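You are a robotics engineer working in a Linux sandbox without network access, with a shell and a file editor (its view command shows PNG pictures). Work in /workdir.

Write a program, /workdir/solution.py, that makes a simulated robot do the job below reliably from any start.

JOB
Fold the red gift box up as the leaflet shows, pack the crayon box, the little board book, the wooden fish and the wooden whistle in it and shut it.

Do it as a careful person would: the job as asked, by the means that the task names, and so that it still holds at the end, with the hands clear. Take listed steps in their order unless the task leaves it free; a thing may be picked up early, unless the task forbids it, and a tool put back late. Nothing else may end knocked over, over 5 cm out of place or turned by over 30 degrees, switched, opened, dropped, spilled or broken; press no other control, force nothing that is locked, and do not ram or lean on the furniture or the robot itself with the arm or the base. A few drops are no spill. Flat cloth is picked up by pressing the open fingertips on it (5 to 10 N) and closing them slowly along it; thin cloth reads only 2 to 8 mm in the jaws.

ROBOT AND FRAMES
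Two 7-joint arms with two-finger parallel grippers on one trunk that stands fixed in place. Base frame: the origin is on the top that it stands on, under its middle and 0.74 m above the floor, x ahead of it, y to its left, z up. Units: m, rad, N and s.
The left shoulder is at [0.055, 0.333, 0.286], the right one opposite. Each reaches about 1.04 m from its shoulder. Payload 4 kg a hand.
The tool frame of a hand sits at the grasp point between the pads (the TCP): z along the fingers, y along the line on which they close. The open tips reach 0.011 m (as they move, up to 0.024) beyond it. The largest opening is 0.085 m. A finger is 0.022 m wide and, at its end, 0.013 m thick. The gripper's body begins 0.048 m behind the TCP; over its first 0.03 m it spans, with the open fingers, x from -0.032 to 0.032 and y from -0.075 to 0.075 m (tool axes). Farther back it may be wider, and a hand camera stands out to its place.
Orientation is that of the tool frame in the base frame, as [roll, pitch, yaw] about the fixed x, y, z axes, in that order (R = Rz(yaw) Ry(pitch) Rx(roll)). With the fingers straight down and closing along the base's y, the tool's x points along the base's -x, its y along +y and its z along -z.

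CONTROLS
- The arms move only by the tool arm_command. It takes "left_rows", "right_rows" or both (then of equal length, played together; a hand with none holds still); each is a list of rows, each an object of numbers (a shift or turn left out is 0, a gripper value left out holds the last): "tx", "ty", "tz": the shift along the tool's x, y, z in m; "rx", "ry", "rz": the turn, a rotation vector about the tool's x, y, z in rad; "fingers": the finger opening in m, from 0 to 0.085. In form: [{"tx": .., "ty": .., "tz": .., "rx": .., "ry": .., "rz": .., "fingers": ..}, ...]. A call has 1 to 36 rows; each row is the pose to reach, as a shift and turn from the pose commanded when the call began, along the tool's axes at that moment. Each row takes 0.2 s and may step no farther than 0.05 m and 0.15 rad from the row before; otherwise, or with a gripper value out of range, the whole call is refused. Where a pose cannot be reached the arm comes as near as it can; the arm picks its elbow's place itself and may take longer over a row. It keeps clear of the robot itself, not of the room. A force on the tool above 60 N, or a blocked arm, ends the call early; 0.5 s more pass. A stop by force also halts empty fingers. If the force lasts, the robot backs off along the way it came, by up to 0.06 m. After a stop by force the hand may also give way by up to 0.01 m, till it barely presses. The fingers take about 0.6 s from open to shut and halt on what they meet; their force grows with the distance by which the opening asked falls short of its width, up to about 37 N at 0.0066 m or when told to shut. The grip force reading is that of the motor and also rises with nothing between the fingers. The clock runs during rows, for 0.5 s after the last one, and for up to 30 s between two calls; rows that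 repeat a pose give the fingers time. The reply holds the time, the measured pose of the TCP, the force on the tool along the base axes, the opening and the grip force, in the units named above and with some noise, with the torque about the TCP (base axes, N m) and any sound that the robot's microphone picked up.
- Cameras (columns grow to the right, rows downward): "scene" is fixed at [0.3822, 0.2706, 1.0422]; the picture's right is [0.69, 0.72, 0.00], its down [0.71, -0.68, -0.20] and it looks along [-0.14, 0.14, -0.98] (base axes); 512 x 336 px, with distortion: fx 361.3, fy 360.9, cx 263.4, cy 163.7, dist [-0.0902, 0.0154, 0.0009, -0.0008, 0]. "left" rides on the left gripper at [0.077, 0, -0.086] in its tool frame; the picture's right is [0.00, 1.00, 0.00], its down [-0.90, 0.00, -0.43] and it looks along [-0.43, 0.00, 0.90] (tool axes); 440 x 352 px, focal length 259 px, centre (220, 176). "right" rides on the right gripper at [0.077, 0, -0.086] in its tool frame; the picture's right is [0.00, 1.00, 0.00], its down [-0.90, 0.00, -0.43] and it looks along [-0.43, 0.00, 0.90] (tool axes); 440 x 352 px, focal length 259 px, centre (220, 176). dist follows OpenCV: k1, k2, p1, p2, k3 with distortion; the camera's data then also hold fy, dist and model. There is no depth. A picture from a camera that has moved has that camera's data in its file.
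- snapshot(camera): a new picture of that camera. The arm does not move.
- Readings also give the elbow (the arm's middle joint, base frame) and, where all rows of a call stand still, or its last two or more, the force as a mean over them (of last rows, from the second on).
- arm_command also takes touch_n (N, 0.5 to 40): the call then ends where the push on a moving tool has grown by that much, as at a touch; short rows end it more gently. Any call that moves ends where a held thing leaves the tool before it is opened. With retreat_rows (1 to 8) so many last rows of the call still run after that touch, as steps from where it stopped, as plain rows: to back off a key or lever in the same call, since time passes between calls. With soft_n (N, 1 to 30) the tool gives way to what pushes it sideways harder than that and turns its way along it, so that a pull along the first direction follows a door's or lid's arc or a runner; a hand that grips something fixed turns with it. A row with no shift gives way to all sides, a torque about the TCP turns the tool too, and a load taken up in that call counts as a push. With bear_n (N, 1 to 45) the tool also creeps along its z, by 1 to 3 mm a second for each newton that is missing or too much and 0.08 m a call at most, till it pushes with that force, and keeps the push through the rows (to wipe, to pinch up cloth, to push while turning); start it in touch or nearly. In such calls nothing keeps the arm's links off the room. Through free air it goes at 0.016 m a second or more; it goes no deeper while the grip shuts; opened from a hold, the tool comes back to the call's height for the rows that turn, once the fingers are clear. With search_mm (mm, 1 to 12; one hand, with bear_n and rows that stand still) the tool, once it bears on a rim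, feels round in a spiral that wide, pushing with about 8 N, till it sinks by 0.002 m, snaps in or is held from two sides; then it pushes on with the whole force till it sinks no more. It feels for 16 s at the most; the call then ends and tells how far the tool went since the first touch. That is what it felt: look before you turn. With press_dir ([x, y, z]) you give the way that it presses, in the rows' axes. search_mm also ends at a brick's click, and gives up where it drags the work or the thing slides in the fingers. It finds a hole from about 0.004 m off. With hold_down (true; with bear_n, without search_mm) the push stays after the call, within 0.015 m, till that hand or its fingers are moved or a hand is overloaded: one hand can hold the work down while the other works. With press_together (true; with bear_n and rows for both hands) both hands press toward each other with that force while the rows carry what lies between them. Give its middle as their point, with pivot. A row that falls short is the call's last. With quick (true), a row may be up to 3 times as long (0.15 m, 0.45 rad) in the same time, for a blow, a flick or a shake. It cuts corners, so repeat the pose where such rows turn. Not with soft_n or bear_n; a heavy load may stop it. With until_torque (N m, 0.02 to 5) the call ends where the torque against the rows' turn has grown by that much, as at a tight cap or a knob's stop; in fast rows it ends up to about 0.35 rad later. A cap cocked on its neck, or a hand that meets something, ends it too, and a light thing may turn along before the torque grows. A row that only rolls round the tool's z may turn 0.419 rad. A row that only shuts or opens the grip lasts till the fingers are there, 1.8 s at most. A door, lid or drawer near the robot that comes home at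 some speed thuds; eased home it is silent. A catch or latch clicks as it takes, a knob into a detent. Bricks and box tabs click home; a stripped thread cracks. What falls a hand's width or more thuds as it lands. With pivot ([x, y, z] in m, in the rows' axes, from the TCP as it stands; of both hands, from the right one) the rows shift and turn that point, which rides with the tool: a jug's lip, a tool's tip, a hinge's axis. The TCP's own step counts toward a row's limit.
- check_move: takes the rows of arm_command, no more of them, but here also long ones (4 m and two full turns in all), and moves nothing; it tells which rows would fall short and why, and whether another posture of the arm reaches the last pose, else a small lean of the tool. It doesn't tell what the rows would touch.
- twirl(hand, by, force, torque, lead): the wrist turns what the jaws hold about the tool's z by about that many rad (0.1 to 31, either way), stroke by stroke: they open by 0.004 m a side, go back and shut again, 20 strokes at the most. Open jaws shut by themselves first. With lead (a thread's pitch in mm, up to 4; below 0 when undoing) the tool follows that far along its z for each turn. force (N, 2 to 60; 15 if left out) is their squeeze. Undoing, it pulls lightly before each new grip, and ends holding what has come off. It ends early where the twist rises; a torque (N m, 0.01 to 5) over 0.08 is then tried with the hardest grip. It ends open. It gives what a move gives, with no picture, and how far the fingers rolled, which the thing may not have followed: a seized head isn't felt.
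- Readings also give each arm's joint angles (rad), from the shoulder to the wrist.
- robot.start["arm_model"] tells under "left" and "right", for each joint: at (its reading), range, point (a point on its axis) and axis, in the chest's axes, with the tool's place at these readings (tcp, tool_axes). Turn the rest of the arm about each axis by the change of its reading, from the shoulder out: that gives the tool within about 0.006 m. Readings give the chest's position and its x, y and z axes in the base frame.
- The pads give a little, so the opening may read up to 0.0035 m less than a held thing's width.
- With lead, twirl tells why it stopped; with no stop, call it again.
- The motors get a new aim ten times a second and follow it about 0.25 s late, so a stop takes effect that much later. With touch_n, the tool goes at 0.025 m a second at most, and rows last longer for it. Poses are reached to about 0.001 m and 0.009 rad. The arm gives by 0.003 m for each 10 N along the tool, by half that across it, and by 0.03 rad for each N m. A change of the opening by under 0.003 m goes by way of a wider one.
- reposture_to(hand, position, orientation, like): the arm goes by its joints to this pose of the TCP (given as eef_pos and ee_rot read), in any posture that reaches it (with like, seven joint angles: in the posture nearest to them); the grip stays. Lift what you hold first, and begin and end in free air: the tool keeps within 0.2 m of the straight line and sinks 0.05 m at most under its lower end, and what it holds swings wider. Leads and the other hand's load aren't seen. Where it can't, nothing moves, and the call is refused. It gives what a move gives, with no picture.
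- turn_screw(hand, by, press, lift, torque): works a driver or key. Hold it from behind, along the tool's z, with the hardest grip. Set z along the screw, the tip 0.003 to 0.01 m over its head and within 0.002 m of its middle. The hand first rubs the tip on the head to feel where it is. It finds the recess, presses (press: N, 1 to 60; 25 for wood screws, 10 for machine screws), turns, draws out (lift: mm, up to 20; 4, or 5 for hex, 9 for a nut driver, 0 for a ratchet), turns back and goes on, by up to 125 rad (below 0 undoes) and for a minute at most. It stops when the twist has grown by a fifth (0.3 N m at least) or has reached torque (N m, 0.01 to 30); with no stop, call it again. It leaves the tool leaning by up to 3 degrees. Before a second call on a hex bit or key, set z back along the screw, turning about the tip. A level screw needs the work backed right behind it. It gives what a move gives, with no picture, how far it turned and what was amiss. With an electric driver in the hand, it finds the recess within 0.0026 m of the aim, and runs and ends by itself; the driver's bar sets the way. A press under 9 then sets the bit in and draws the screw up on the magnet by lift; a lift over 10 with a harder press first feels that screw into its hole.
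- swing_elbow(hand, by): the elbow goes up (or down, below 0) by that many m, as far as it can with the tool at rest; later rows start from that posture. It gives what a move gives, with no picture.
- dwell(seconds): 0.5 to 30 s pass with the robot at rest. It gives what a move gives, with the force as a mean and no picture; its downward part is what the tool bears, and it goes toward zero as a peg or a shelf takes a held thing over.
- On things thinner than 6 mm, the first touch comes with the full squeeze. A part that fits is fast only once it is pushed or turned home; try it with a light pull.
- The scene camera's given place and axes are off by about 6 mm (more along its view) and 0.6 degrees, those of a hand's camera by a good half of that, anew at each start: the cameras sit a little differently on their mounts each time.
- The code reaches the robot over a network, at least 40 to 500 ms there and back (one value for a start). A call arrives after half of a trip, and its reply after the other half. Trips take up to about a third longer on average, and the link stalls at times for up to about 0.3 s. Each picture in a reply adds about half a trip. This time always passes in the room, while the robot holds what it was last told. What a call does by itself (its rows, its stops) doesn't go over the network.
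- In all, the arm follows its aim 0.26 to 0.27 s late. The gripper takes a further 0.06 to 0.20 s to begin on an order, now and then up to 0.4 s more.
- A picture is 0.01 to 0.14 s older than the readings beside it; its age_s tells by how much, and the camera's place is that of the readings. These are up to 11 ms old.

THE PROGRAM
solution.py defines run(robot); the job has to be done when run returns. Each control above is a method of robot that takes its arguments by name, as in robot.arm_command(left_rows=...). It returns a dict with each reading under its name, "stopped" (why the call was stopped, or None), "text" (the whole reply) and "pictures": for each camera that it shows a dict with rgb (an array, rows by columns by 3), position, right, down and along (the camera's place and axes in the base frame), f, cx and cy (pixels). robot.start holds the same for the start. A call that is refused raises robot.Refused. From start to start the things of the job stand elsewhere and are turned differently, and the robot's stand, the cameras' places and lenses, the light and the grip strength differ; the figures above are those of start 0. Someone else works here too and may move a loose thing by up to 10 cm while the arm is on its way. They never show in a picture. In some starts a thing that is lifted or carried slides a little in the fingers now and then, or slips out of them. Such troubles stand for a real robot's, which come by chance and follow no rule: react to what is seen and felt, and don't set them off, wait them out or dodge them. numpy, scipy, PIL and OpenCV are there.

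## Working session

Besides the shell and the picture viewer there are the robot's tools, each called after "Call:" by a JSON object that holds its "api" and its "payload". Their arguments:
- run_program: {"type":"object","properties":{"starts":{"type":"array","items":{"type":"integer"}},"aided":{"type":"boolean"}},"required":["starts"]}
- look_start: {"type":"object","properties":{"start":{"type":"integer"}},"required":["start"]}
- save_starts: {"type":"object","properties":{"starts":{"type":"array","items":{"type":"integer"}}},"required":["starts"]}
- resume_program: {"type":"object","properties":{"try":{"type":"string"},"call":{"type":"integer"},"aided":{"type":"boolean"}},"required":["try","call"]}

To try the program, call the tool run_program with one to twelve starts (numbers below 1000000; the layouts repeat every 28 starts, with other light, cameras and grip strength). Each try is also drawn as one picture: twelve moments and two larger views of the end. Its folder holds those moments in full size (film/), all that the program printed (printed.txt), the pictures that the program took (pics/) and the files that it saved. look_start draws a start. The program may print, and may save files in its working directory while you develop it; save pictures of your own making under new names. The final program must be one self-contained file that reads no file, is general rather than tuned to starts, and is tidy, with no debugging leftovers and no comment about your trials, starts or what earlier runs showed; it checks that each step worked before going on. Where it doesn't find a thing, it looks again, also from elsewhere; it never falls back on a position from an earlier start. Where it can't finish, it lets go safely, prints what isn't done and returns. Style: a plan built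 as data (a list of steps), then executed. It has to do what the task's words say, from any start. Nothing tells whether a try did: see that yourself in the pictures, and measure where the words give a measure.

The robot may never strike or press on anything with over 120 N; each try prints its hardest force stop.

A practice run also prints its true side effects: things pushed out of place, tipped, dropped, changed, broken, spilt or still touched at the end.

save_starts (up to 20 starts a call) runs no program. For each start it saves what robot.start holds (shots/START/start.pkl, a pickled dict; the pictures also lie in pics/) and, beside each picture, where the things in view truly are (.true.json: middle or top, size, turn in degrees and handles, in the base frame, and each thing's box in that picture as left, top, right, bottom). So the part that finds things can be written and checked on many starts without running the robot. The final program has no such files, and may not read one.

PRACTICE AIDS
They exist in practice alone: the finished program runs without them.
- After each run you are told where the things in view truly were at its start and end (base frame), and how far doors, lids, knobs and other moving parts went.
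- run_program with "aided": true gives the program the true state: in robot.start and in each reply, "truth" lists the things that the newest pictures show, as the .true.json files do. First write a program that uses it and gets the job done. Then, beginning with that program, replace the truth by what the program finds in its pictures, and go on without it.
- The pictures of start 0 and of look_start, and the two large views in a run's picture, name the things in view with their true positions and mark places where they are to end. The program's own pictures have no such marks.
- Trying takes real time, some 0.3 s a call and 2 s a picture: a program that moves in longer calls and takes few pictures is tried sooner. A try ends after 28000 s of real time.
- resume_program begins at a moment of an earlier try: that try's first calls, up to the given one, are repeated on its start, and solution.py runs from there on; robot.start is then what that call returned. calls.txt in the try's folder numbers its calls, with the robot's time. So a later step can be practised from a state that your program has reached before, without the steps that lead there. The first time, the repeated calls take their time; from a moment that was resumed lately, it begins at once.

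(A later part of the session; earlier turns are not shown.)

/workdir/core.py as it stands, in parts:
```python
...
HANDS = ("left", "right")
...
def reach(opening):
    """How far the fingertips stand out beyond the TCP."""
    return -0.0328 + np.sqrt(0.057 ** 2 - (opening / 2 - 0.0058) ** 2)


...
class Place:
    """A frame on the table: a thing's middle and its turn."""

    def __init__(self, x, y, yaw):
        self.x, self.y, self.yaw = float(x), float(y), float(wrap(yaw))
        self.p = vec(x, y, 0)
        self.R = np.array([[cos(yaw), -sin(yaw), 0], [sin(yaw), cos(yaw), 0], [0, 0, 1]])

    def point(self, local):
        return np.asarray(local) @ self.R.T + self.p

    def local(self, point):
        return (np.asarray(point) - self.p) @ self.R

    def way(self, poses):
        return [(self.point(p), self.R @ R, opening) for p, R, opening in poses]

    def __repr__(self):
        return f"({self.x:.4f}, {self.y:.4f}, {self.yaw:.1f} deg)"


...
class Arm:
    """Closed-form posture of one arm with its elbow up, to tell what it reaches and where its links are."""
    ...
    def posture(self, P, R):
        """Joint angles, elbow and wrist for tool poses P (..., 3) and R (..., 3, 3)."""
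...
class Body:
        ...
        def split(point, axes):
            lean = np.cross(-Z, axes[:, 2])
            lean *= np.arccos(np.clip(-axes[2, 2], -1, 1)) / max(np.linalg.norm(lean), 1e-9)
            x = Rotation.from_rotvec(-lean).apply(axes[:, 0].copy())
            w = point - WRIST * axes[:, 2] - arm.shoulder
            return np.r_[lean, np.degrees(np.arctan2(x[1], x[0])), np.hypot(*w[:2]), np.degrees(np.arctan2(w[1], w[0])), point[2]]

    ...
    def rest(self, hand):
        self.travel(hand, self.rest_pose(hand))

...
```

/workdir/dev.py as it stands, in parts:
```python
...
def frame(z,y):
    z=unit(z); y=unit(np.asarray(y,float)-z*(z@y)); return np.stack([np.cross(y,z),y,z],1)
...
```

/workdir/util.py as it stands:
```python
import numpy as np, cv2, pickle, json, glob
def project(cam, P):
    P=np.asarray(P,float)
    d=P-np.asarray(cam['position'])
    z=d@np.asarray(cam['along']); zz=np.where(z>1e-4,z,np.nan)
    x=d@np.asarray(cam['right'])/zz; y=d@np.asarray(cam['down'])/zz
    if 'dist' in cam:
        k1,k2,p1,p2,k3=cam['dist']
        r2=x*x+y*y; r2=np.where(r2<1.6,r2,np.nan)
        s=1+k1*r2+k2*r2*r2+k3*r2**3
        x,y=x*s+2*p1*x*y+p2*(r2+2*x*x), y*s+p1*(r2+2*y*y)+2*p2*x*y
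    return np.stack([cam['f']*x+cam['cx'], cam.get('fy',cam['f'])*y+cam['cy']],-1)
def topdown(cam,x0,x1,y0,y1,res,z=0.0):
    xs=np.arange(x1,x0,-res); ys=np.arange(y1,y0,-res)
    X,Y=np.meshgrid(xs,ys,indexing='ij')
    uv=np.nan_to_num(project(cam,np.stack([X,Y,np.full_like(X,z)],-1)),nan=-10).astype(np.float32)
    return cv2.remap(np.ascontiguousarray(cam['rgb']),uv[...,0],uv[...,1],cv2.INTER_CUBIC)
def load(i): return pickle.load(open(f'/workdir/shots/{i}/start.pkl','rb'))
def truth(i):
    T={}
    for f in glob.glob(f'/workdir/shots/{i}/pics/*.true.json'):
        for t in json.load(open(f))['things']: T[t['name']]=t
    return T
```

Call:
{"api": "look_start", "payload": {"start": 24}}

```text
time_s: 0.0
left_eef_pos: [0.4941, 0.386, 0.2391]
left_ee_rot: [3.141, 0.0, 3.142]
left_contact_force: [0.4, -0.2, 0.2]
left_torque: [-0.01, -0.02, 0.02]
left_opening: 0.085
left_finger_force: 0.1
left_joint angles: [0.628, 0.579, 1.213, 1.656, -0.562, 1.304, -2.456]
left_elbow: [0.2554, 0.1979, 0.6324]
right_eef_pos: [0.4502, -0.0941, 0.2338]
right_ee_rot: [-3.141, 0.0, 3.142]
right_contact_force: [-0.5, 0.8, 0.8]
right_torque: [0.0, 0.01, 0.03]
right_opening: 0.0851
right_finger_force: 0.1
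right_joint angles: [0.22, 0.461, -0.482, 1.564, 0.225, 1.171, 2.395]
right_elbow: [0.2403, -0.2992, 0.6636]
chest position: [-0.0, 0.0, 0.2859]
chest axes: [[1.0, -0.0002, 0.0], [0.0002, 1.0, 0.0], [0.0, 0.0, 1.0]]
pictures: runs/043_start24/pics/000_scene.png, runs/043_start24/pics/000_right.png, runs/043_start24/pics/000_left.png
```

```bash
cd /workdir && python -c "
from PIL import Image
a=[Image.open(f'runs/043_start24/pics/000_{c}.png') for c in ('scene','left','right')]
print([i.size for i in a])
W=sum(i.size[0] for i in a); H=max(i.size[1] for i in a); m=Image.new('RGB',(W,H)); x=0
for i in a: m.paste(i,(x,0)); x+=i.size[0]
m.save('v/a.png')
"; tail -5 runs/032_start24/calls.txt
```

```text
[(512, 336), (440, 352), (440, 352)]
190 500.3 s arm_command
191 501.2 s arm_command
192 502.6 s arm_command
193 507.1 s arm_command
194 507.3 s snapshot
```

View /workdir/v/a.png

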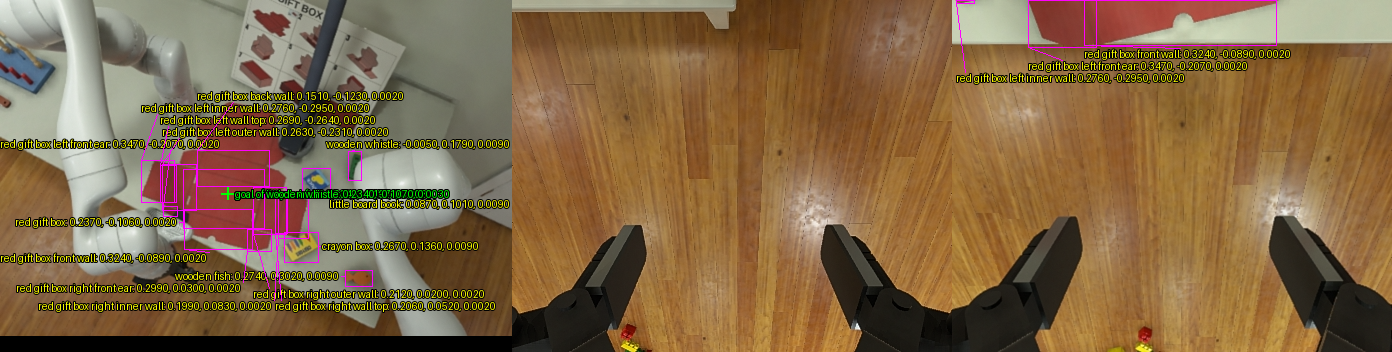

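```bash
cd /workdir && python -c "
from util import *
from core import *
np.set_printoptions(precision=2,suppress=True,linewidth=220)
print(np.array(load(0)['arm_model']['left']['range']).T)
for i in range(28):
    s=load(i); T=truth(i); o=''
    for h in HANDS:
        a=Arm(s,h); p=np.array(s[h+'_eef_pos']); R=Rotation.from_euler('xyz',s[h+'_ee_rot']).as_matrix(); q,e,w=a.posture(p,R)
        o+=f'{p} j3 {s[h+\"_joint angles\"][2]:5.2f} j7 {s[h+\"_joint angles\"][6]:5.2f}/{q[6]:5.2f} | '
    o+=' '.join(f'{T[k][\"centre\"][0]:.2f},{T[k][\"centre\"][1]:.2f}' if k in T else '-' for k in ('red gift box','crayon box','little board book','wooden fish','wooden whistle'))
    print(i,o)
"
```

```text
[[-3.05 -2.2  -3.05  0.03 -3.05 -2.04 -3.05]
 [ 3.05  2.2   3.05  2.53  3.05  2.04  3.05]]
0 [0.21 0.78 0.26] j3  0.30 j7 -1.76/-1.88 | [0.45 0.09 0.29] j3  0.08 j7  2.35/ 2.32 | 0.25,0.26 0.23,0.57 0.34,0.58 0.36,0.79 0.14,0.64
1 [0.53 0.25 0.24] j3 -0.80 j7  2.60/ 2.97 | [ 0.44 -0.14  0.3 ] j3 -0.70 j7  2.46/ 2.68 | 0.21,-0.20 0.23,0.30 0.24,0.11 0.13,0.25 0.11,0.04
2 [0.39 0.59 0.34] j3  0.31 j7 -2.39/-2.47 | [0.38 0.03 0.28] j3 -0.04 j7  2.28/ 2.29 | 0.29,0.16 0.34,0.55 - 0.31,0.43 -
3 [0.06 0.8  0.24] j3  0.13 j7 -1.52/-1.58 | [0.37 0.04 0.23] j3 -0.02 j7  2.26/ 2.27 | 0.26,0.29 0.25,0.67 0.06,0.61 0.19,0.77 0.06,0.70
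4 [0.47 0.59 0.28] j3  0.56 j7 -2.36/-2.58 | [0.37 0.04 0.34] j3  0.01 j7  2.28/ 2.27 | 0.28,0.27 0.04,0.56 0.28,0.57 - 0.27,0.67
5 [0.21 0.78 0.3 ] j3  0.38 j7 -1.75/-1.88 | [0.37 0.06 0.29] j3  0.03 j7  2.26/ 2.25 | 0.29,0.30 0.40,0.68 0.16,0.76 0.28,0.67 0.39,0.80
6 [ 0.45 -0.08  0.34] j3  0.01 j7  2.34/ 2.34 | [ 0.43 -0.64  0.24] j3  0.19 j7 -2.37/-2.45 | 0.20,-0.22 0.39,-0.65 0.39,-0.26 0.51,-0.44 0.38,-0.41
7 [0.42 0.18 0.28] j3 -0.61 j7  2.58/ 2.75 | [ 0.43 -0.16  0.25] j3 -0.72 j7  2.44/ 2.70 | 0.23,-0.23 - 0.15,0.16 - 0.00,0.11
8 [0.17 0.66 0.32] j3  0.46 j7 -1.82/-1.89 | [0.38 0.02 0.33] j3  0.07 j7  2.32/ 2.30 | 0.25,0.28 0.25,0.60 0.01,0.64 0.22,0.76 -0.00,0.74
9 [0.47 0.59 0.27] j3  0.46 j7 -2.40/-2.59 | [0.37 0.07 0.34] j3  0.06 j7  2.25/ 2.23 | 0.31,0.35 0.06,0.62 0.04,0.75 0.15,0.72 0.29,0.62
10 [0.06 0.8  0.25] j3  0.23 j7 -1.49/-1.58 | [0.38 0.01 0.31] j3  0.03 j7  2.33/ 2.32 | 0.21,0.26 0.27,0.66 0.01,0.49 0.17,0.68 0.11,0.57
11 [0.4  0.54 0.33] j3  0.56 j7 -2.45/-2.58 | [0.37 0.04 0.25] j3 -0.02 j7  2.27/ 2.27 | 0.24,0.26 0.06,0.68 0.11,0.79 0.29,0.58 0.39,0.62
12 [0.21 0.78 0.31] j3  0.70 j7 -1.63/-1.89 | [0.37 0.03 0.32] j3  0.06 j7  2.31/ 2.29 | 0.34,0.33 0.32,0.68 0.01,0.71 0.14,0.56 0.40,0.64
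13 [0.06 0.68 0.31] j3  0.11 j7 -1.56/-1.58 | [0.38 0.02 0.34] j3  0.01 j7  2.31/ 2.30 | 0.24,0.24 0.13,0.67 0.10,0.56 -0.01,0.46 0.23,0.57
14 [0.43 0.49 0.25] j3  0.70 j7 -2.48/-2.72 | [0.38 0.03 0.26] j3 -0.01 j7  2.29/ 2.29 | 0.16,-0.14 0.01,0.18 0.30,0.40 0.14,0.24 0.16,0.34
15 [0.17 0.66 0.33] j3  0.34 j7 -1.84/-1.89 | [0.37 0.04 0.32] j3  0.03 j7  2.29/ 2.28 | 0.26,0.23 0.23,0.77 0.01,0.61 0.36,0.66 0.29,0.55
16 [0.21 0.78 0.29] j3  0.30 j7 -1.78/-1.89 | [0.37 0.04 0.33] j3  0.09 j7  2.31/ 2.27 | 0.30,0.32 0.22,0.70 0.00,0.78 0.03,0.69 0.35,0.67
17 [0.07 0.81 0.3 ] j3  0.53 j7 -1.40/-1.59 | [0.38 0.01 0.24] j3 -0.05 j7  2.31/ 2.32 | 0.25,0.26 0.34,0.76 0.23,0.80 0.19,0.62 0.28,0.53
18 [0.38 0.49 0.32] j3  0.38 j7 -2.61/-2.67 | [0.38 0.03 0.3 ] j3  0.06 j7  2.31/ 2.29 | 0.24,-0.10 0.27,0.26 0.05,0.12 0.13,0.23 0.17,0.45
19 [0.39 0.49 0.34] j3  0.56 j7 -2.59/-2.69 | [0.38 0.01 0.23] j3 -0.03 j7  2.31/ 2.32 | 0.19,-0.13 0.13,0.15 0.03,0.24 0.16,0.35 0.25,0.29
20 [0.46 0.29 0.3 ] j3 -1.22 j7  2.58/ 3.04 | [ 0.45 -0.09  0.27] j3 -0.53 j7  2.40/ 2.59 | 0.18,-0.14 0.32,0.11 0.05,0.23 0.18,0.10 0.21,0.27
21 [0.06 0.8  0.24] j3  0.26 j7 -1.47/-1.58 | [0.38 0.01 0.27] j3 -0.04 j7  2.30/ 2.32 | 0.24,0.28 0.27,0.62 0.08,0.58 0.12,0.72 0.24,0.74
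22 [0.36 0.49 0.34] j3  0.42 j7 -2.60/-2.64 | [0.37 0.07 0.33] j3  0.00 j7  2.23/ 2.23 | 0.18,-0.10 0.28,0.28 0.15,0.20 0.03,0.21 -
23 [0.47 0.58 0.25] j3  0.46 j7 -2.40/-2.59 | [0.38 0.03 0.25] j3 -0.02 j7  2.28/ 2.29 | 0.29,0.22 0.38,0.63 0.28,0.55 0.06,0.74 0.24,0.70
24 [0.49 0.39 0.24] j3  1.21 j7 -2.46/-3.01 | [ 0.45 -0.09  0.23] j3 -0.48 j7  2.40/ 2.60 | 0.24,-0.11 0.27,0.14 0.09,0.10 0.27,0.30 -0.01,0.18
25 [0.46 0.29 0.26] j3 -1.31 j7  2.47/ 3.05 | [ 0.37 -0.06  0.32] j3 -0.24 j7  2.37/ 2.43 | 0.26,-0.18 0.05,0.14 - 0.23,0.18 0.32,0.19
26 [0.42 0.18 0.25] j3 -0.67 j7  2.52/ 2.74 | [ 0.47 -0.27  0.26] j3 -0.96 j7  2.61/ 2.99 | 0.16,0.14 0.03,-0.12 0.23,-0.08 0.29,-0.31 0.32,-0.02
27 [0.45 0.3  0.31] j3 -1.32 j7  2.56/ 3.07 | [ 0.38 -0.03  0.31] j3 -0.07 j7  2.36/ 2.37 | 0.17,-0.16 0.25,0.23 0.32,0.12 0.24,0.32 0.04,0.18
```

```bash
cd /workdir && mkdir -p parts && cat > parts/1_geometry.py <<'EOF'
"""Fold the red gift box, pack the four toys in it and shut it.

The box is described in its own frame: u to its right, v toward its lid, z up from the table.
Lengths are in metres and angles in degrees unless a name or a comment says otherwise.
"""
from collections import namedtuple

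import cv2
import numpy as np
from scipy import ndimage
from scipy.optimize import least_squares
from scipy.sparse import csr_matrix
from scipy.sparse.csgraph import dijkstra
from scipy.spatial import cKDTree
from scipy.spatial.transform import Rotation

# ------------------------------------------------------------------------------------------------ geometry
X, Y, Z = np.eye(3)
HANDS = ("left", "right")
OPEN = 0.085
Pose = namedtuple("Pose", "p R opening")


class Failed(Exception):
    """Something could not be done."""


def vec(*numbers):
    return np.array(numbers, float)


def norm(v):
    return np.linalg.norm(v, axis=-1)


def unit(v):
    return v / np.maximum(norm(v), 1e-12)[..., None]


def cos(degrees):
    return np.cos(np.radians(degrees))


def sin(degrees):
    return np.sin(np.radians(degrees))


def wrap(degrees):
    return (degrees + 180.0) % 360.0 - 180.0


def heading(degrees):
    return vec(cos(degrees), sin(degrees), 0)


def matrix(vectors):
    """The rotations of rotation vectors (..., 3) in rad."""
    vectors = np.array(vectors, float)
    return Rotation.from_rotvec(vectors.reshape(-1, 3)).as_matrix().reshape(*vectors.shape, 3)


def rotvec(R):
    return Rotation.from_matrix(R).as_rotvec()


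def turn(axis, degrees):
    return matrix(np.radians(degrees)[..., None] * axis)


def other(hand):
    return HANDS[1 - HANDS.index(hand)]


def tool(camera_side, toward=X, lean=0.0):
    """Tool axes: the fingers down, the camera on the given side, the wrist then leaned toward a direction."""
    return turn(unit(np.cross(Z, toward)), lean) @ np.stack([camera_side, np.cross(-Z, camera_side), -Z], 1)


def reach(opening):
    """How far the fingertips stand out beyond the TCP."""
    return np.sqrt(0.057 ** 2 - (opening / 2 - 0.0058) ** 2) - 0.0328


def tips(point, R, opening=0.0, edge=0):
    """The pose with the middle of the fingertips, or their edge on the tool's +x or -x side, at a point."""
    return Pose(point - R @ vec(0.011 * edge, 0, reach(opening)), R, opening)


def shifted(pose, by):
    return pose._replace(p=pose.p + by)


def drawn_back(pose, by):
    return shifted(pose, -by * pose.R[:, 2])


def opened(pose, opening):
    return pose._replace(opening=opening)


def spun(way):
    """The same way with the camera on the other side."""
    return [pose._replace(R=pose.R * vec(-1, -1, 1)) for pose in way]


def arrays(way):
    return np.array([pose.p for pose in way]), np.array([pose.R for pose in way])


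def densify(way, step=0.045, angle=0.135):
    """The poses along a way after its first, no farther apart than a step and an angle (rad)."""
    poses = []
    for a, b in zip(way, way[1:]):
        twist = rotvec(a.R.T @ b.R)
        count = max(1, int(np.ceil(max(norm(b.p - a.p) / step, norm(twist) / angle))))
        poses += [Pose(a.p + (b.p - a.p) * t, a.R @ matrix(twist * t), b.opening) for t in np.arange(1, count + 1) / count]
    return poses


class Place:
    """A frame on the table: a thing's middle and its turn."""

    def __init__(self, x, y, yaw):
        self.numbers = vec(x, y, wrap(yaw))
        self.p, self.R = vec(x, y, 0), turn(Z, yaw)

    def point(self, local):
        return local @ self.R.T + self.p

    def local(self, point):
        return (point - self.p) @ self.R

    def pose(self, pose):
        return Pose(self.point(pose.p), self.R @ pose.R, pose.opening)

    def way(self, poses):
        return [self.pose(pose) for pose in poses]


def at_places(places, points):
    """Points (n, 3) of a thing's frame in the base frame, for each of its places (m, 3)."""
    return points @ np.swapaxes(turn(Z, places[:, 2]), 1, 2) + (places * vec(1, 1, 0))[:, None]


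def way_at_places(places, way):
    P, R = arrays(way)
    return at_places(places, P), turn(Z, places[:, 2])[:, None] @ R


EOF
cat > parts/3_arm.py <<'EOF'
# ------------------------------------------------------------------------------------------------ the arms
UPPER_ARM, FOREARM, WRIST = 0.421, 0.3144, 0.3095
PILLAR_RADIUS, BASE_RADIUS = 0.045, 0.06
HAND_BALLS = np.array([  # tool x, y, z and radius
    [0, 0, -0.005, 0.026], [0, 0.05, -0.02, 0.02], [0, -0.05, -0.02, 0.02], [0, 0.055, -0.055, 0.024],
    [0, -0.055, -0.055, 0.024], [0, 0.055, -0.085, 0.024], [0, -0.055, -0.085, 0.024], [0, 0, -0.075, 0.04],
    [0, 0, -0.12, 0.045], [0, 0, -0.17, 0.046], [0, 0, -0.22, 0.046], [0, 0, -0.27, 0.05], [0.077, 0, -0.1, 0.026],
    [0.06, 0.025, -0.165, 0.025], [0.06, -0.025, -0.165, 0.025], [-0.042, 0, -0.105, 0.026]])
FORE_BALLS, UPPER_BALLS = np.linspace(0, 1, 6), vec(0.85, 0.65, 0.45, 0.25)
RADII = np.r_[HAND_BALLS[:, 3], np.full(len(FORE_BALLS) + len(UPPER_BALLS), 0.056)]
OUTER = len(HAND_BALLS) + 3  # the balls of the hand, the wrist and half of the forearm


class Arm:
    """One arm with its elbow up: what it reaches and where its links then are."""

    def __init__(self, start, hand):
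        model, chest = start["arm_model"][hand], np.array(start["chest axes"]).T
        foot, shoulder = (chest @ point + start["chest position"] for point in model["point"][:2])
        self.shoulder = vec(foot[0], foot[1], shoulder[2])
        self.limit = np.array(model["range"])[:, 1]
        self.roll_sign = np.sign(model["axis"][0][2])

    def posture(self, P, R):
        """Joint angles (rad), elbow and wrist for tool poses P (..., 3) and R (..., 3, 3)."""
        wrist = P - WRIST * R[..., 2]
        d, along = norm(wrist - self.shoulder), unit(wrist - self.shoulder)
        side = unit(np.cross(Z, along))
        c = np.clip((UPPER_ARM ** 2 + d ** 2 - FOREARM ** 2) / (2 * UPPER_ARM * d), -1, 1)[..., None]
        upper = c * along + np.sqrt(1 - c ** 2) * np.cross(along, side)
        elbow = self.shoulder + UPPER_ARM * upper
        fore, ahead = unit(wrist - elbow), np.cross(side, Z)
        M = np.stack([np.cross(side, fore), side, fore], -2) @ R
        bend = (d ** 2 - UPPER_ARM ** 2 - FOREARM ** 2) / (2 * UPPER_ARM * FOREARM)
        joints = [np.arctan2(ahead[..., 1], ahead[..., 0]), np.arctan2((upper * ahead).sum(-1), upper[..., 2]), 0 * d,
                  np.arccos(np.clip(bend, -1, 1)), np.arctan2(M[..., 1, 2], M[..., 0, 2]),
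                  np.arccos(np.clip(M[..., 2, 2], -1, 1)), np.arctan2(M[..., 2, 1], M[..., 2, 0])]
        return np.stack(joints, -1), elbow, wrist

    def along(self, P, R):
        """For ways (..., n, 3): the least room (rad) to a joint limit or a singular posture, and the links as balls."""
        joints, elbow, wrist = self.posture(P, R)
        room = np.minimum((self.limit - np.abs(joints)).min(-1), np.minimum(joints[..., 3] - 0.3, joints[..., 5] - 0.1))
        jump = np.abs(np.diff(joints, axis=-2, prepend=joints[..., :1, :])).max(-1)
        links = [wrist + (elbow - wrist) * t for t in FORE_BALLS]
        links += [self.shoulder + (elbow - self.shoulder) * t for t in UPPER_BALLS]
        hand = P[..., None, :] + HAND_BALLS[:, :3] @ np.swapaxes(R, -1, -2)
        return np.where(jump > 3.2, -1.0, room), np.concatenate([hand, np.stack(links, -2)], -2)

    def balls(self, pose):
        return self.along(*arrays([pose]))[1][0]

    def chart(self, pose):
        """Six numbers in which straight lines suit the arm: the lean, the roll, and the wrist's place round the base."""
        joints, _, wrist = self.posture(pose.p, pose.R)
        local = matrix(-joints[0] * Z) @ pose.R
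        lean = unit(np.cross(-Z, local[:, 2])) * np.arccos(np.clip(-local[2, 2], -1, 1))
        camera = matrix(-lean) @ local[:, 0]
        roll = np.arctan2(camera[1], camera[0])
        roll += 2 * np.pi * np.round((joints[6] - roll) / (2 * np.pi))
        return vec(lean[0], lean[1], roll, norm((wrist - self.shoulder)[:2]), joints[0], pose.p[2])

    def charted(self, chart):
        """The tool poses for numbers (..., 6) of the chart."""
        swing = matrix(chart[..., 4:5] * Z)
        R = swing @ matrix(chart[..., :3] * vec(1, 1, 0)) @ matrix(chart[..., 2:3] * Z) @ tool(X)
        P = self.shoulder + chart[..., 3:4] * swing[..., 0] + WRIST * R[..., 2]
        P[..., 2] = chart[..., 5]
        return P, R


def gap(a, b):
    """How far each ball (..., n, 3) of one arm is from the other arm's."""
    square = (a ** 2).sum(-1)[..., :, None] + (b ** 2).sum(-1)[..., None, :] - 2 * a @ np.swapaxes(b, -1, -2)
    return (np.sqrt(np.maximum(square, 0)) - RADII).min(-1) - RADII


EOF
cat > t1.py <<'EOF'
exec(open('parts/1_geometry.py').read()+open('parts/3_arm.py').read())
from util import load
np.set_printoptions(precision=2,suppress=True,linewidth=220)
for i in (0,3,24):
    s=load(i)
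    for h in HANDS:
        a=Arm(s,h); p=np.array(s[h+'_eef_pos']); R=Rotation.from_euler('xyz',s[h+'_ee_rot']).as_matrix()
        c=a.chart(Pose(p,R,0)); P,Q=a.charted(c); print(h,a.roll_sign,a.posture(p,R)[0],s[h+'_joint angles'],c,np.abs(P-p).max(),np.abs(Q-R).max())
R=tool(heading(50),heading(120),35); p=vec(.3,.1,.1); c=a.chart(Pose(p,R,0)); P,Q=a.charted(c); print(c,a.posture(p,R)[0],np.abs(P-p).max(),np.abs(Q-R).max())
EOF
python t1.py
```

```text
left -1.0 [1.26 0.43 0.   1.46 0.   1.25 1.88] [-1.063, 0.435, 0.3, 1.471, -0.131, 1.255, -1.765] [ 0.   -0.    1.88  0.47  1.26  0.26] 3.808064974464287e-14 1.229478758385527e-13
right 1.0 [ 0.82  0.67  0.    0.97 -0.    1.5   2.32] [0.855, 0.665, 0.08, 0.974, -0.049, 1.503, 2.353] [-0.    0.    2.32  0.57  0.82  0.29] 3.1682989565240405e-14 1.0237573592683513e-13
left -1.0 [ 1.56  0.44  0.    1.52 -0.    1.18  1.58] [-1.478, 0.442, 0.127, 1.522, -0.059, 1.182, -1.525] [-0.    0.    1.58  0.47  1.56  0.24] 3.808064974464287e-14 1.2294798425876996e-13
right 1.0 [0.87 0.48 0.   1.46 0.   1.2  2.27] [0.853, 0.483, -0.024, 1.461, 0.012, 1.197, 2.262] [ 0.   -0.    2.27  0.49  0.87  0.23] 3.8066771956835055e-14 1.2294776741833546e-13
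left -1.0 [0.13 0.37 0.   1.63 0.   1.14 3.01] [0.628, 0.579, 1.213, 1.656, -0.562, 1.304, -2.456] [ 0.   -0.    3.01  0.44  0.13  0.24] 3.808064974464287e-14 1.2294765899811821e-13
right 1.0 [ 0.54  0.41  0.    1.58 -0.    1.15  2.6 ] [0.22, 0.461, -0.482, 1.564, 0.225, 1.171, 2.395] [-0.    0.    2.6   0.46  0.54  0.23] 3.8066771956835055e-14 1.2294798425876996e-13
[-0.43  0.44 -0.44  0.6   1.32  0.1 ] [ 1.32  0.95  0.    1.22 -0.42  1.45 -0.6 ] 1.1102230246251565e-16 2.220446049250313e-16
```

```bash
cd /workdir && python - <<'EOF'
s=open('parts/3_arm.py').read()
old=s[s.index("    def along(self, P, R):"):s.index("    def chart(self, pose):")]
new='''    def balls(self, P, R, elbow):
        """The centres (..., n, 3) of the balls that cover the hand and the links."""
        wrist = P - WRIST * R[..., 2]
        links = [wrist + (elbow - wrist) * t for t in FORE_BALLS]
        links += [self.shoulder + (elbow - self.shoulder) * t for t in UPPER_BALLS]
        hand = P[..., None, :] + HAND_BALLS[:, :3] @ np.swapaxes(R, -1, -2)
        return np.concatenate([hand, np.stack(links, -2)], -2)

    def along(self, P, R):
        """At each pose of ways (..., n, 3): the slack (rad) to joint limits and singular postures, and the balls."""
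        joints, elbow, _ = self.posture(P, R)
        slack = np.minimum((self.limit - np.abs(joints)).min(-1), np.minimum(joints[..., 3] - 0.3, joints[..., 5] - 0.1))
        jump = np.abs(np.diff(joints, axis=-2, prepend=joints[..., :1, :])).max(-1)
        return np.where(jump > 3.2, -1.0, slack), self.balls(P, R, elbow)

    def from_trunk(self, balls):
        """How far each ball is from the pillar and from the bases of the arms."""
        def post(x, y, radius):
            return norm(balls[..., :2] - (x, y)) - RADII - radius
        own = post(*self.shoulder[:2], BASE_RADIUS)
        own[..., OUTER:] = np.inf
        return np.minimum.reduce([own, post(0, 0, PILLAR_RADIUS), post(self.shoulder[0], -self.shoulder[1], BASE_RADIUS)])

'''
s=s.replace(old,new).replace('        self.roll_sign = np.sign(model["axis"][0][2])\n','')
open('parts/3_arm.py','w').write(s)
EOF
cat > parts/4_body.py <<'EOF'
# ------------------------------------------------------------------------------------------------ moving
class Body:
    """The two hands, moved along ways of poses in the base frame."""

    def __init__(self, robot):
        self.robot, self.last = robot, robot.start
        self.arm = {hand: Arm(robot.start, hand) for hand in HANDS}
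        self.aim = {hand: self.pose(hand) for hand in HANDS}
        self.dice = np.random.default_rng(0)
        self.clicks = 0

    def call(self, name, **arguments):
        try:
            reply = getattr(self.robot, name)(**arguments)
        except self.robot.Refused as refusal:
            raise Failed(f"{name} was refused: {refusal}")
        if "left_eef_pos" in reply:
            self.last = reply
        self.clicks += reply["text"].count("click")
        return reply

    def pose(self, hand):
        R = Rotation.from_euler("xyz", self.last[hand + "_ee_rot"]).as_matrix()
        return Pose(vec(*self.last[hand + "_eef_pos"]), R, min(max(self.opening(hand), 0.0), OPEN))

    def force(self, hand):
        return vec(*self.last[hand + "_contact_force"])

    def opening(self, hand):
        return self.last[hand + "_opening"]

    def balls(self, hand):
        return self.arm[hand].balls(*self.pose(hand)[:2], vec(*self.last[hand + "_elbow"]))

    def miss(self, hand, pose):
        now = self.pose(hand)
        return max(norm(now.p - pose.p), 0.1 * norm(rotvec(now.R.T @ pose.R)))

    def wait(self, seconds):
        self.call("dwell", seconds=float(seconds))

    def picture(self, hand):
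        return self.call("snapshot", camera=hand)["pictures"][hand]

    def play(self, hand, poses, **options):
        """One call with a row for each pose. Gives why it was stopped, or None."""
        p, R, _ = self.aim[hand]
        names = ("tx", "ty", "tz", "rx", "ry", "rz", "fingers")
        rows = [dict(zip(names, map(float, [*(R.T @ (q - p)), *rotvec(R.T @ Q), opening]))) for q, Q, opening in poses]
        stopped = self.call("arm_command", **{hand + "_rows": rows}, **options)["stopped"]
        giving_way = norm(self.force(hand)) > 2.5 and self.miss(hand, poses[-1]) < 0.02 and not stopped and not options
        self.aim[hand] = poses[-1] if giving_way else opened(self.pose(hand), poses[-1].opening)
        return stopped

    def move(self, hand, way, step=0.045, carrying=False):
        """Follow a way. The fingers leaving the card also stops a call; unless something is carried, go on then."""
        todo = densify([self.aim[hand], *way], step)
        for _ in range(30):
            todo = densify([self.aim[hand], todo[0]]) + todo[1:]
            part, todo = todo[:36], todo[36:]
            stopped = self.play(hand, part)
            if stopped and (carrying or "left the tool" not in stopped):
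                raise Failed(f"the {hand} hand was stopped: {stopped}")
            if stopped:
                todo = part[int(np.argmin([self.miss(hand, pose) for pose in part])):] + todo
            if not todo:
                return
        raise Failed(f"the {hand} hand kept being stopped")

    def grip(self, hand, opening):
        """Gives the opening at which the fingers came to rest."""
        self.play(hand, [opened(self.aim[hand], opening)])
        return self.opening(hand)

    def feel(self, hand, pose, newtons, step=0.004):
        """Go toward a pose until something is touched. Gives where that was, or None."""
        touched = self.play(hand, densify([self.aim[hand], pose], step)[:36], touch_n=newtons)
        return self.pose(hand) if touched else None

    def press(self, hand, pose, newtons):
        """Set the fingertips down at a pose and keep them pressed there."""
        self.move(hand, [shifted(pose, 0.004 * Z)])
        self.move(hand, [shifted(pose, -0.002 * Z)] * 2, step=0.004)
        self.play(hand, [self.aim[hand]] * 4, bear_n=newtons, hold_down=True, press_dir=(pose.R.T @ -Z).tolist())
        if self.force(hand)[2] < 0.5 * newtons or self.miss(hand, pose) > 0.008:
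            raise Failed("the holding hand did not come to bear on the card")

    def route(self, hand, goal, room, carrying):
        """The best of many ways through the air to a pose, or None where all of them touch something."""
        arm, standing = self.arm[hand], self.balls(other(hand))
        ends = np.array([arm.chart(self.aim[hand]), arm.chart(goal)])
        best = np.inf, None, False
        centre, t = ends, np.linspace(0, 1, 12, endpoint=False)[:, None]
        for spread in (0.15, 0.6, 1.2, 0.4, 0.2):
            chance = self.dice.random((80, 2, 2))
            vias = centre + spread * self.dice.normal(size=(80, 2, 6)) * (0.1, 0.1, 0.4, 0.05, 0.2, 0.04)
            if centre is ends:
                vias[..., :2] *= 1 - min(spread, 1) * chance[..., :1]
                vias[..., 5] = np.maximum(ends[:, 5], 0.38 * chance[:, :1, 1])
                vias[0] = ends
            corners = np.concatenate([np.tile(ends[0], (80, 1, 1)), vias, np.tile(ends[1], (80, 1, 1))], 1)
            lines = corners[:, :-1, None] + np.diff(corners, axis=1)[:, :, None] * t
            P, R = arm.charted(np.concatenate([lines.reshape(80, -1, 6), corners[:, -1:]], 1))
            slack, balls = arm.along(P, R)
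            free = np.minimum.reduce([gap(balls, standing) - 0.005, arm.from_trunk(balls), room.clearance(balls)])
            near_ends = [free[:, [k]] + 0.3 * norm(balls - balls[:, [k]]) for k in (0, -1)]
            tight = np.maximum(np.minimum(0.04, np.minimum(*near_ends)) - free, 0).max((1, 2))
            strained = np.maximum(np.minimum(0.5, slack[:, [0, -1]].min()) - slack, 0).max(1)
            cost = norm(np.diff(balls[:, :, [0, 1, 12]], axis=1)).mean(-1).sum(1) + 25 * tight + strained
            if carrying:
                cost += 10 * np.maximum(0.07 - room.inside(P), 0).mean(1) + P[..., 2].max(1)
            safe = (free > np.minimum(free[:, [0, -1]].min(1, keepdims=True), 0.004) - 0.004).all((1, 2))
            safe &= slack.min(1) > min(0.05, slack[:, [0, -1]].min()) - 0.01
            k = np.argmin(cost + 10 * ~safe)
            if cost[k] + 10 * ~safe[k] < best[0]:
                best = cost[k] + 10 * ~safe[k], [Pose(p, Q, goal.opening) for p, Q in zip(P[k], R[k])], safe[k]
                chosen, easy = vias[k], safe[k] and tight[k] < 0.004 and strained[k] < 0.1 and not carrying
            if easy:
                break
            centre = chosen if spread != 0.15 and (best[2] or spread > 1) else ends
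        return best[1] if best[2] else None

    def travel(self, hand, goal, room, carrying=False):
        if self.miss(hand, goal) > 0.004:
            way = self.route(hand, goal, room, carrying)
            if way is None:
                raise Failed(f"no free way for the {hand} hand")
            self.move(hand, thinned(way), carrying=carrying)
        if self.miss(hand, goal) > 0.003 or self.aim[hand].opening != goal.opening:
            self.move(hand, [goal], carrying=carrying)
        if self.miss(hand, goal) > 0.005:
            raise Failed(f"the {hand} hand did not get to its place")


def thinned(way):
    """A way without the poses that lie much closer together than a row's step."""
    kept = [way[0]]
    for pose in way[1:-1]:
        if norm(pose.p - kept[-1].p) > 0.025 or norm(rotvec(kept[-1].R.T @ pose.R)) > 0.09:
            kept.append(pose)
    return kept[1:] + [way[-1]]


EOF
cat > build.py <<'EOF'
import glob,sys
src=''.join(open(f).read() for f in sorted(glob.glob('/workdir/parts/[0-9]*.py'))).rstrip()+'\n'
open('/workdir/gift.py','w').write(src)
if len(sys.argv)>1: open('/workdir/solution.py','w').write(src)
print(len(src.split('\n')),'lines')
EOF
python build.py
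cat > solution.py <<'EOF'
import sys; sys.path.insert(0,'/workdir')
from gift import *
import time
class Unknown:
    def clearance(s,balls): return balls[...,2]-RADII-0.25
def run(robot):
    b=Body(robot); room=Unknown(); t=time.process_time()
    for h in HANDS:
        p,R,o=b.aim[h]; roll=b.last[h+'_joint angles'][6]*np.sign(robot.start['arm_model'][h]['axis'][0][2])
        top=vec(p[0],p[1],0.34)
        b.move(h,[Pose(top,R,OPEN),Pose(top,turn(Z,-np.clip(np.degrees(roll),-35,35))@R,OPEN)])
    for h,s in (('left',1),('right',-1)): b.travel(h,Pose(vec(.33,s*.5,.34),tool(X),OPEN),room)
    for h,s in (('left',1),('right',-1)):
        for x,y,a in ((.33,.5,0),(.28,.62,-60),(.33,.1,-165),(.33,.1,0),(.32,.3,115)):
            b.travel(h,Pose(vec(x,s*y,.34),tool(heading(s*a)),OPEN),room); b.picture(h)
            print(h,np.round(b.last[h+'_joint angles'],2))
        b.travel(h,Pose(vec(.33,s*.5,.34),tool(X),OPEN),room)
    print('cpu',time.process_time()-t)
EOF
cat > mock.py <<'EOF'
"""kinematic stand-in: python mock.py START  -> runs solution.run, checks row limits and joint slack"""
import sys, numpy as np, runpy
from scipy.spatial.transform import Rotation as Rot
from util import load, truth
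import gift as G
class Refused(Exception): pass
class Mock:
    Refused=Refused
    def __init__(s,i):
        s.start=load(abs(i))
        if i<0:
            for h,y in (('left',.5),('right',-.5)): s.start[h+'_eef_pos']=[.33,y,.32]; s.start[h+'_ee_rot']=[np.pi,0,0]
        i=abs(i); s.start['truth']=list(truth(i).values()); s.s={k:v for k,v in s.start.items() if k!='pictures'}; s.s['text']=''; s.s['stopped']=None
        s.arm={h:G.Arm(s.start,h) for h in G.HANDS}; s.n=0; s.rows=0
    def rep(s): s.n+=1; return dict(s.s,pictures={})
    def pose(s,h): return np.array(s.s[h+'_eef_pos']),Rot.from_euler('xyz',s.s[h+'_ee_rot']).as_matrix()
    def arm_command(s,**k):
        for h in G.HANDS:
            rows=k.get(h+'_rows')
            if not rows: continue
            assert 1<=len(rows)<=36; s.rows+=len(rows)
            p,R=s.pose(h); lp,lR=p,R; W=[G.Pose(p,R,0)]
            for r in rows:
                q=p+R@[r.get(n,0) for n in('tx','ty','tz')]; Q=R@Rot.from_rotvec([r.get(n,0) for n in('rx','ry','rz')]).as_matrix()
                assert np.linalg.norm(q-lp)<=0.05 and np.linalg.norm(G.rotvec(lR.T@Q))<=0.15,'step'
                if 'fingers' in r: assert 0<=r['fingers']<=0.085; s.s[h+'_opening']=r['fingers']
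                lp,lR=q,Q; W.append(G.Pose(q,Q,0))
            sl,balls=s.arm[h].along(*G.arrays(W)); o=G.other(h)
            g=G.gap(balls,s.arm[o].balls(*s.pose(o),np.array(s.s[o+'_elbow']))).min(); q,e,_=s.arm[h].posture(lp,lR)
            if sl[1:].min()<0.03 or g<0.01: print(f'   !! call {s.n+1} {h} slack {sl.min():.2f} gap {g:.3f} q',np.round(q,2))
            s.s[h+'_eef_pos']=list(lp); s.s[h+'_ee_rot']=list(Rot.from_matrix(lR).as_euler('xyz')); s.s[h+'_elbow']=list(e)
            s.s[h+'_contact_force']=[0,0,k.get('bear_n',0)]
        return s.rep()
    def dwell(s,seconds): assert .5<=seconds<=30; return s.rep()
    def snapshot(s,camera): return dict(s.rep(),pictures={camera:s.start['pictures'][camera]})
if __name__=='__main__':
  for a in sys.argv[1:]:
    import io,contextlib
    m=Mock(int(a)); f=io.StringIO()
    try:
        with contextlib.redirect_stdout(f): runpy.run_path('solution.py')['run'](m)
    finally:
        print(a,'calls',m.n,'rows',m.rows,'|'.join(l for l in f.getvalue().split('\n') if '!!' in l or 'cpu' in l))
EOF
python mock.py $(seq 0 27) 2>&1 | cut -c1-220
```

```text
377 lines
0 calls 24 rows 293 cpu 1.716297098
1 calls 24 rows 294 cpu 1.607966619
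2 calls 24 rows 292 cpu 1.4844084470000007
3 calls 24 rows 295 cpu 1.480398869
4 calls 24 rows 291 cpu 1.419882008
5 calls 24 rows 293 cpu 1.5013264570000011
6 calls 24 rows 292 cpu 1.880422105000001
7 calls 24 rows 293 cpu 1.4214050780000012
8 calls 24 rows 292 cpu 1.5089245819999988
9 calls 24 rows 291 cpu 1.6564082960000004
10 calls 24 rows 293 cpu 1.4849396400000003
11 calls 24 rows 292 cpu 1.5138265010000005
12 calls 24 rows 292 cpu 1.585567356000002
13 calls 24 rows 292 cpu 1.6105319420000015
14 calls 24 rows 293 cpu 1.5764731569999988
15 calls 24 rows 291 cpu 1.5420101109999997
16 calls 24 rows 292 cpu 1.5970292519999987
17 calls 24 rows 294 cpu 1.1026570400000004
18 calls 24 rows 291 cpu 1.1927421910000007
19 calls 24 rows 293 cpu 1.3081615639999988
20 calls 24 rows 291    !! call 1 left slack 0.02 gap 0.222 q [-0.1   0.22  0.    1.5   0.    1.42 -2.43]|cpu 1.3873562049999961
21 calls 24 rows 295 cpu 1.3014833299999964
22 calls 24 rows 290 cpu 1.1508880979999958
23 calls 24 rows 295 cpu 1.2503136880000056
24 calls 24 rows 294 cpu 1.345848004000004
25 calls 24 rows 292    !! call 1 left slack 0.01 gap 0.208 q [-0.09  0.21  0.    1.51  0.    1.42 -2.44]|cpu 1.231613535000001
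26 calls 24 rows 292 cpu 1.3900195209999993
27 calls 24 rows 291    !! call 1 left slack -0.02 gap 0.183 q [-0.07  0.2   0.    1.53  0.    1.41 -2.46]|cpu 1.4120657170000044
```

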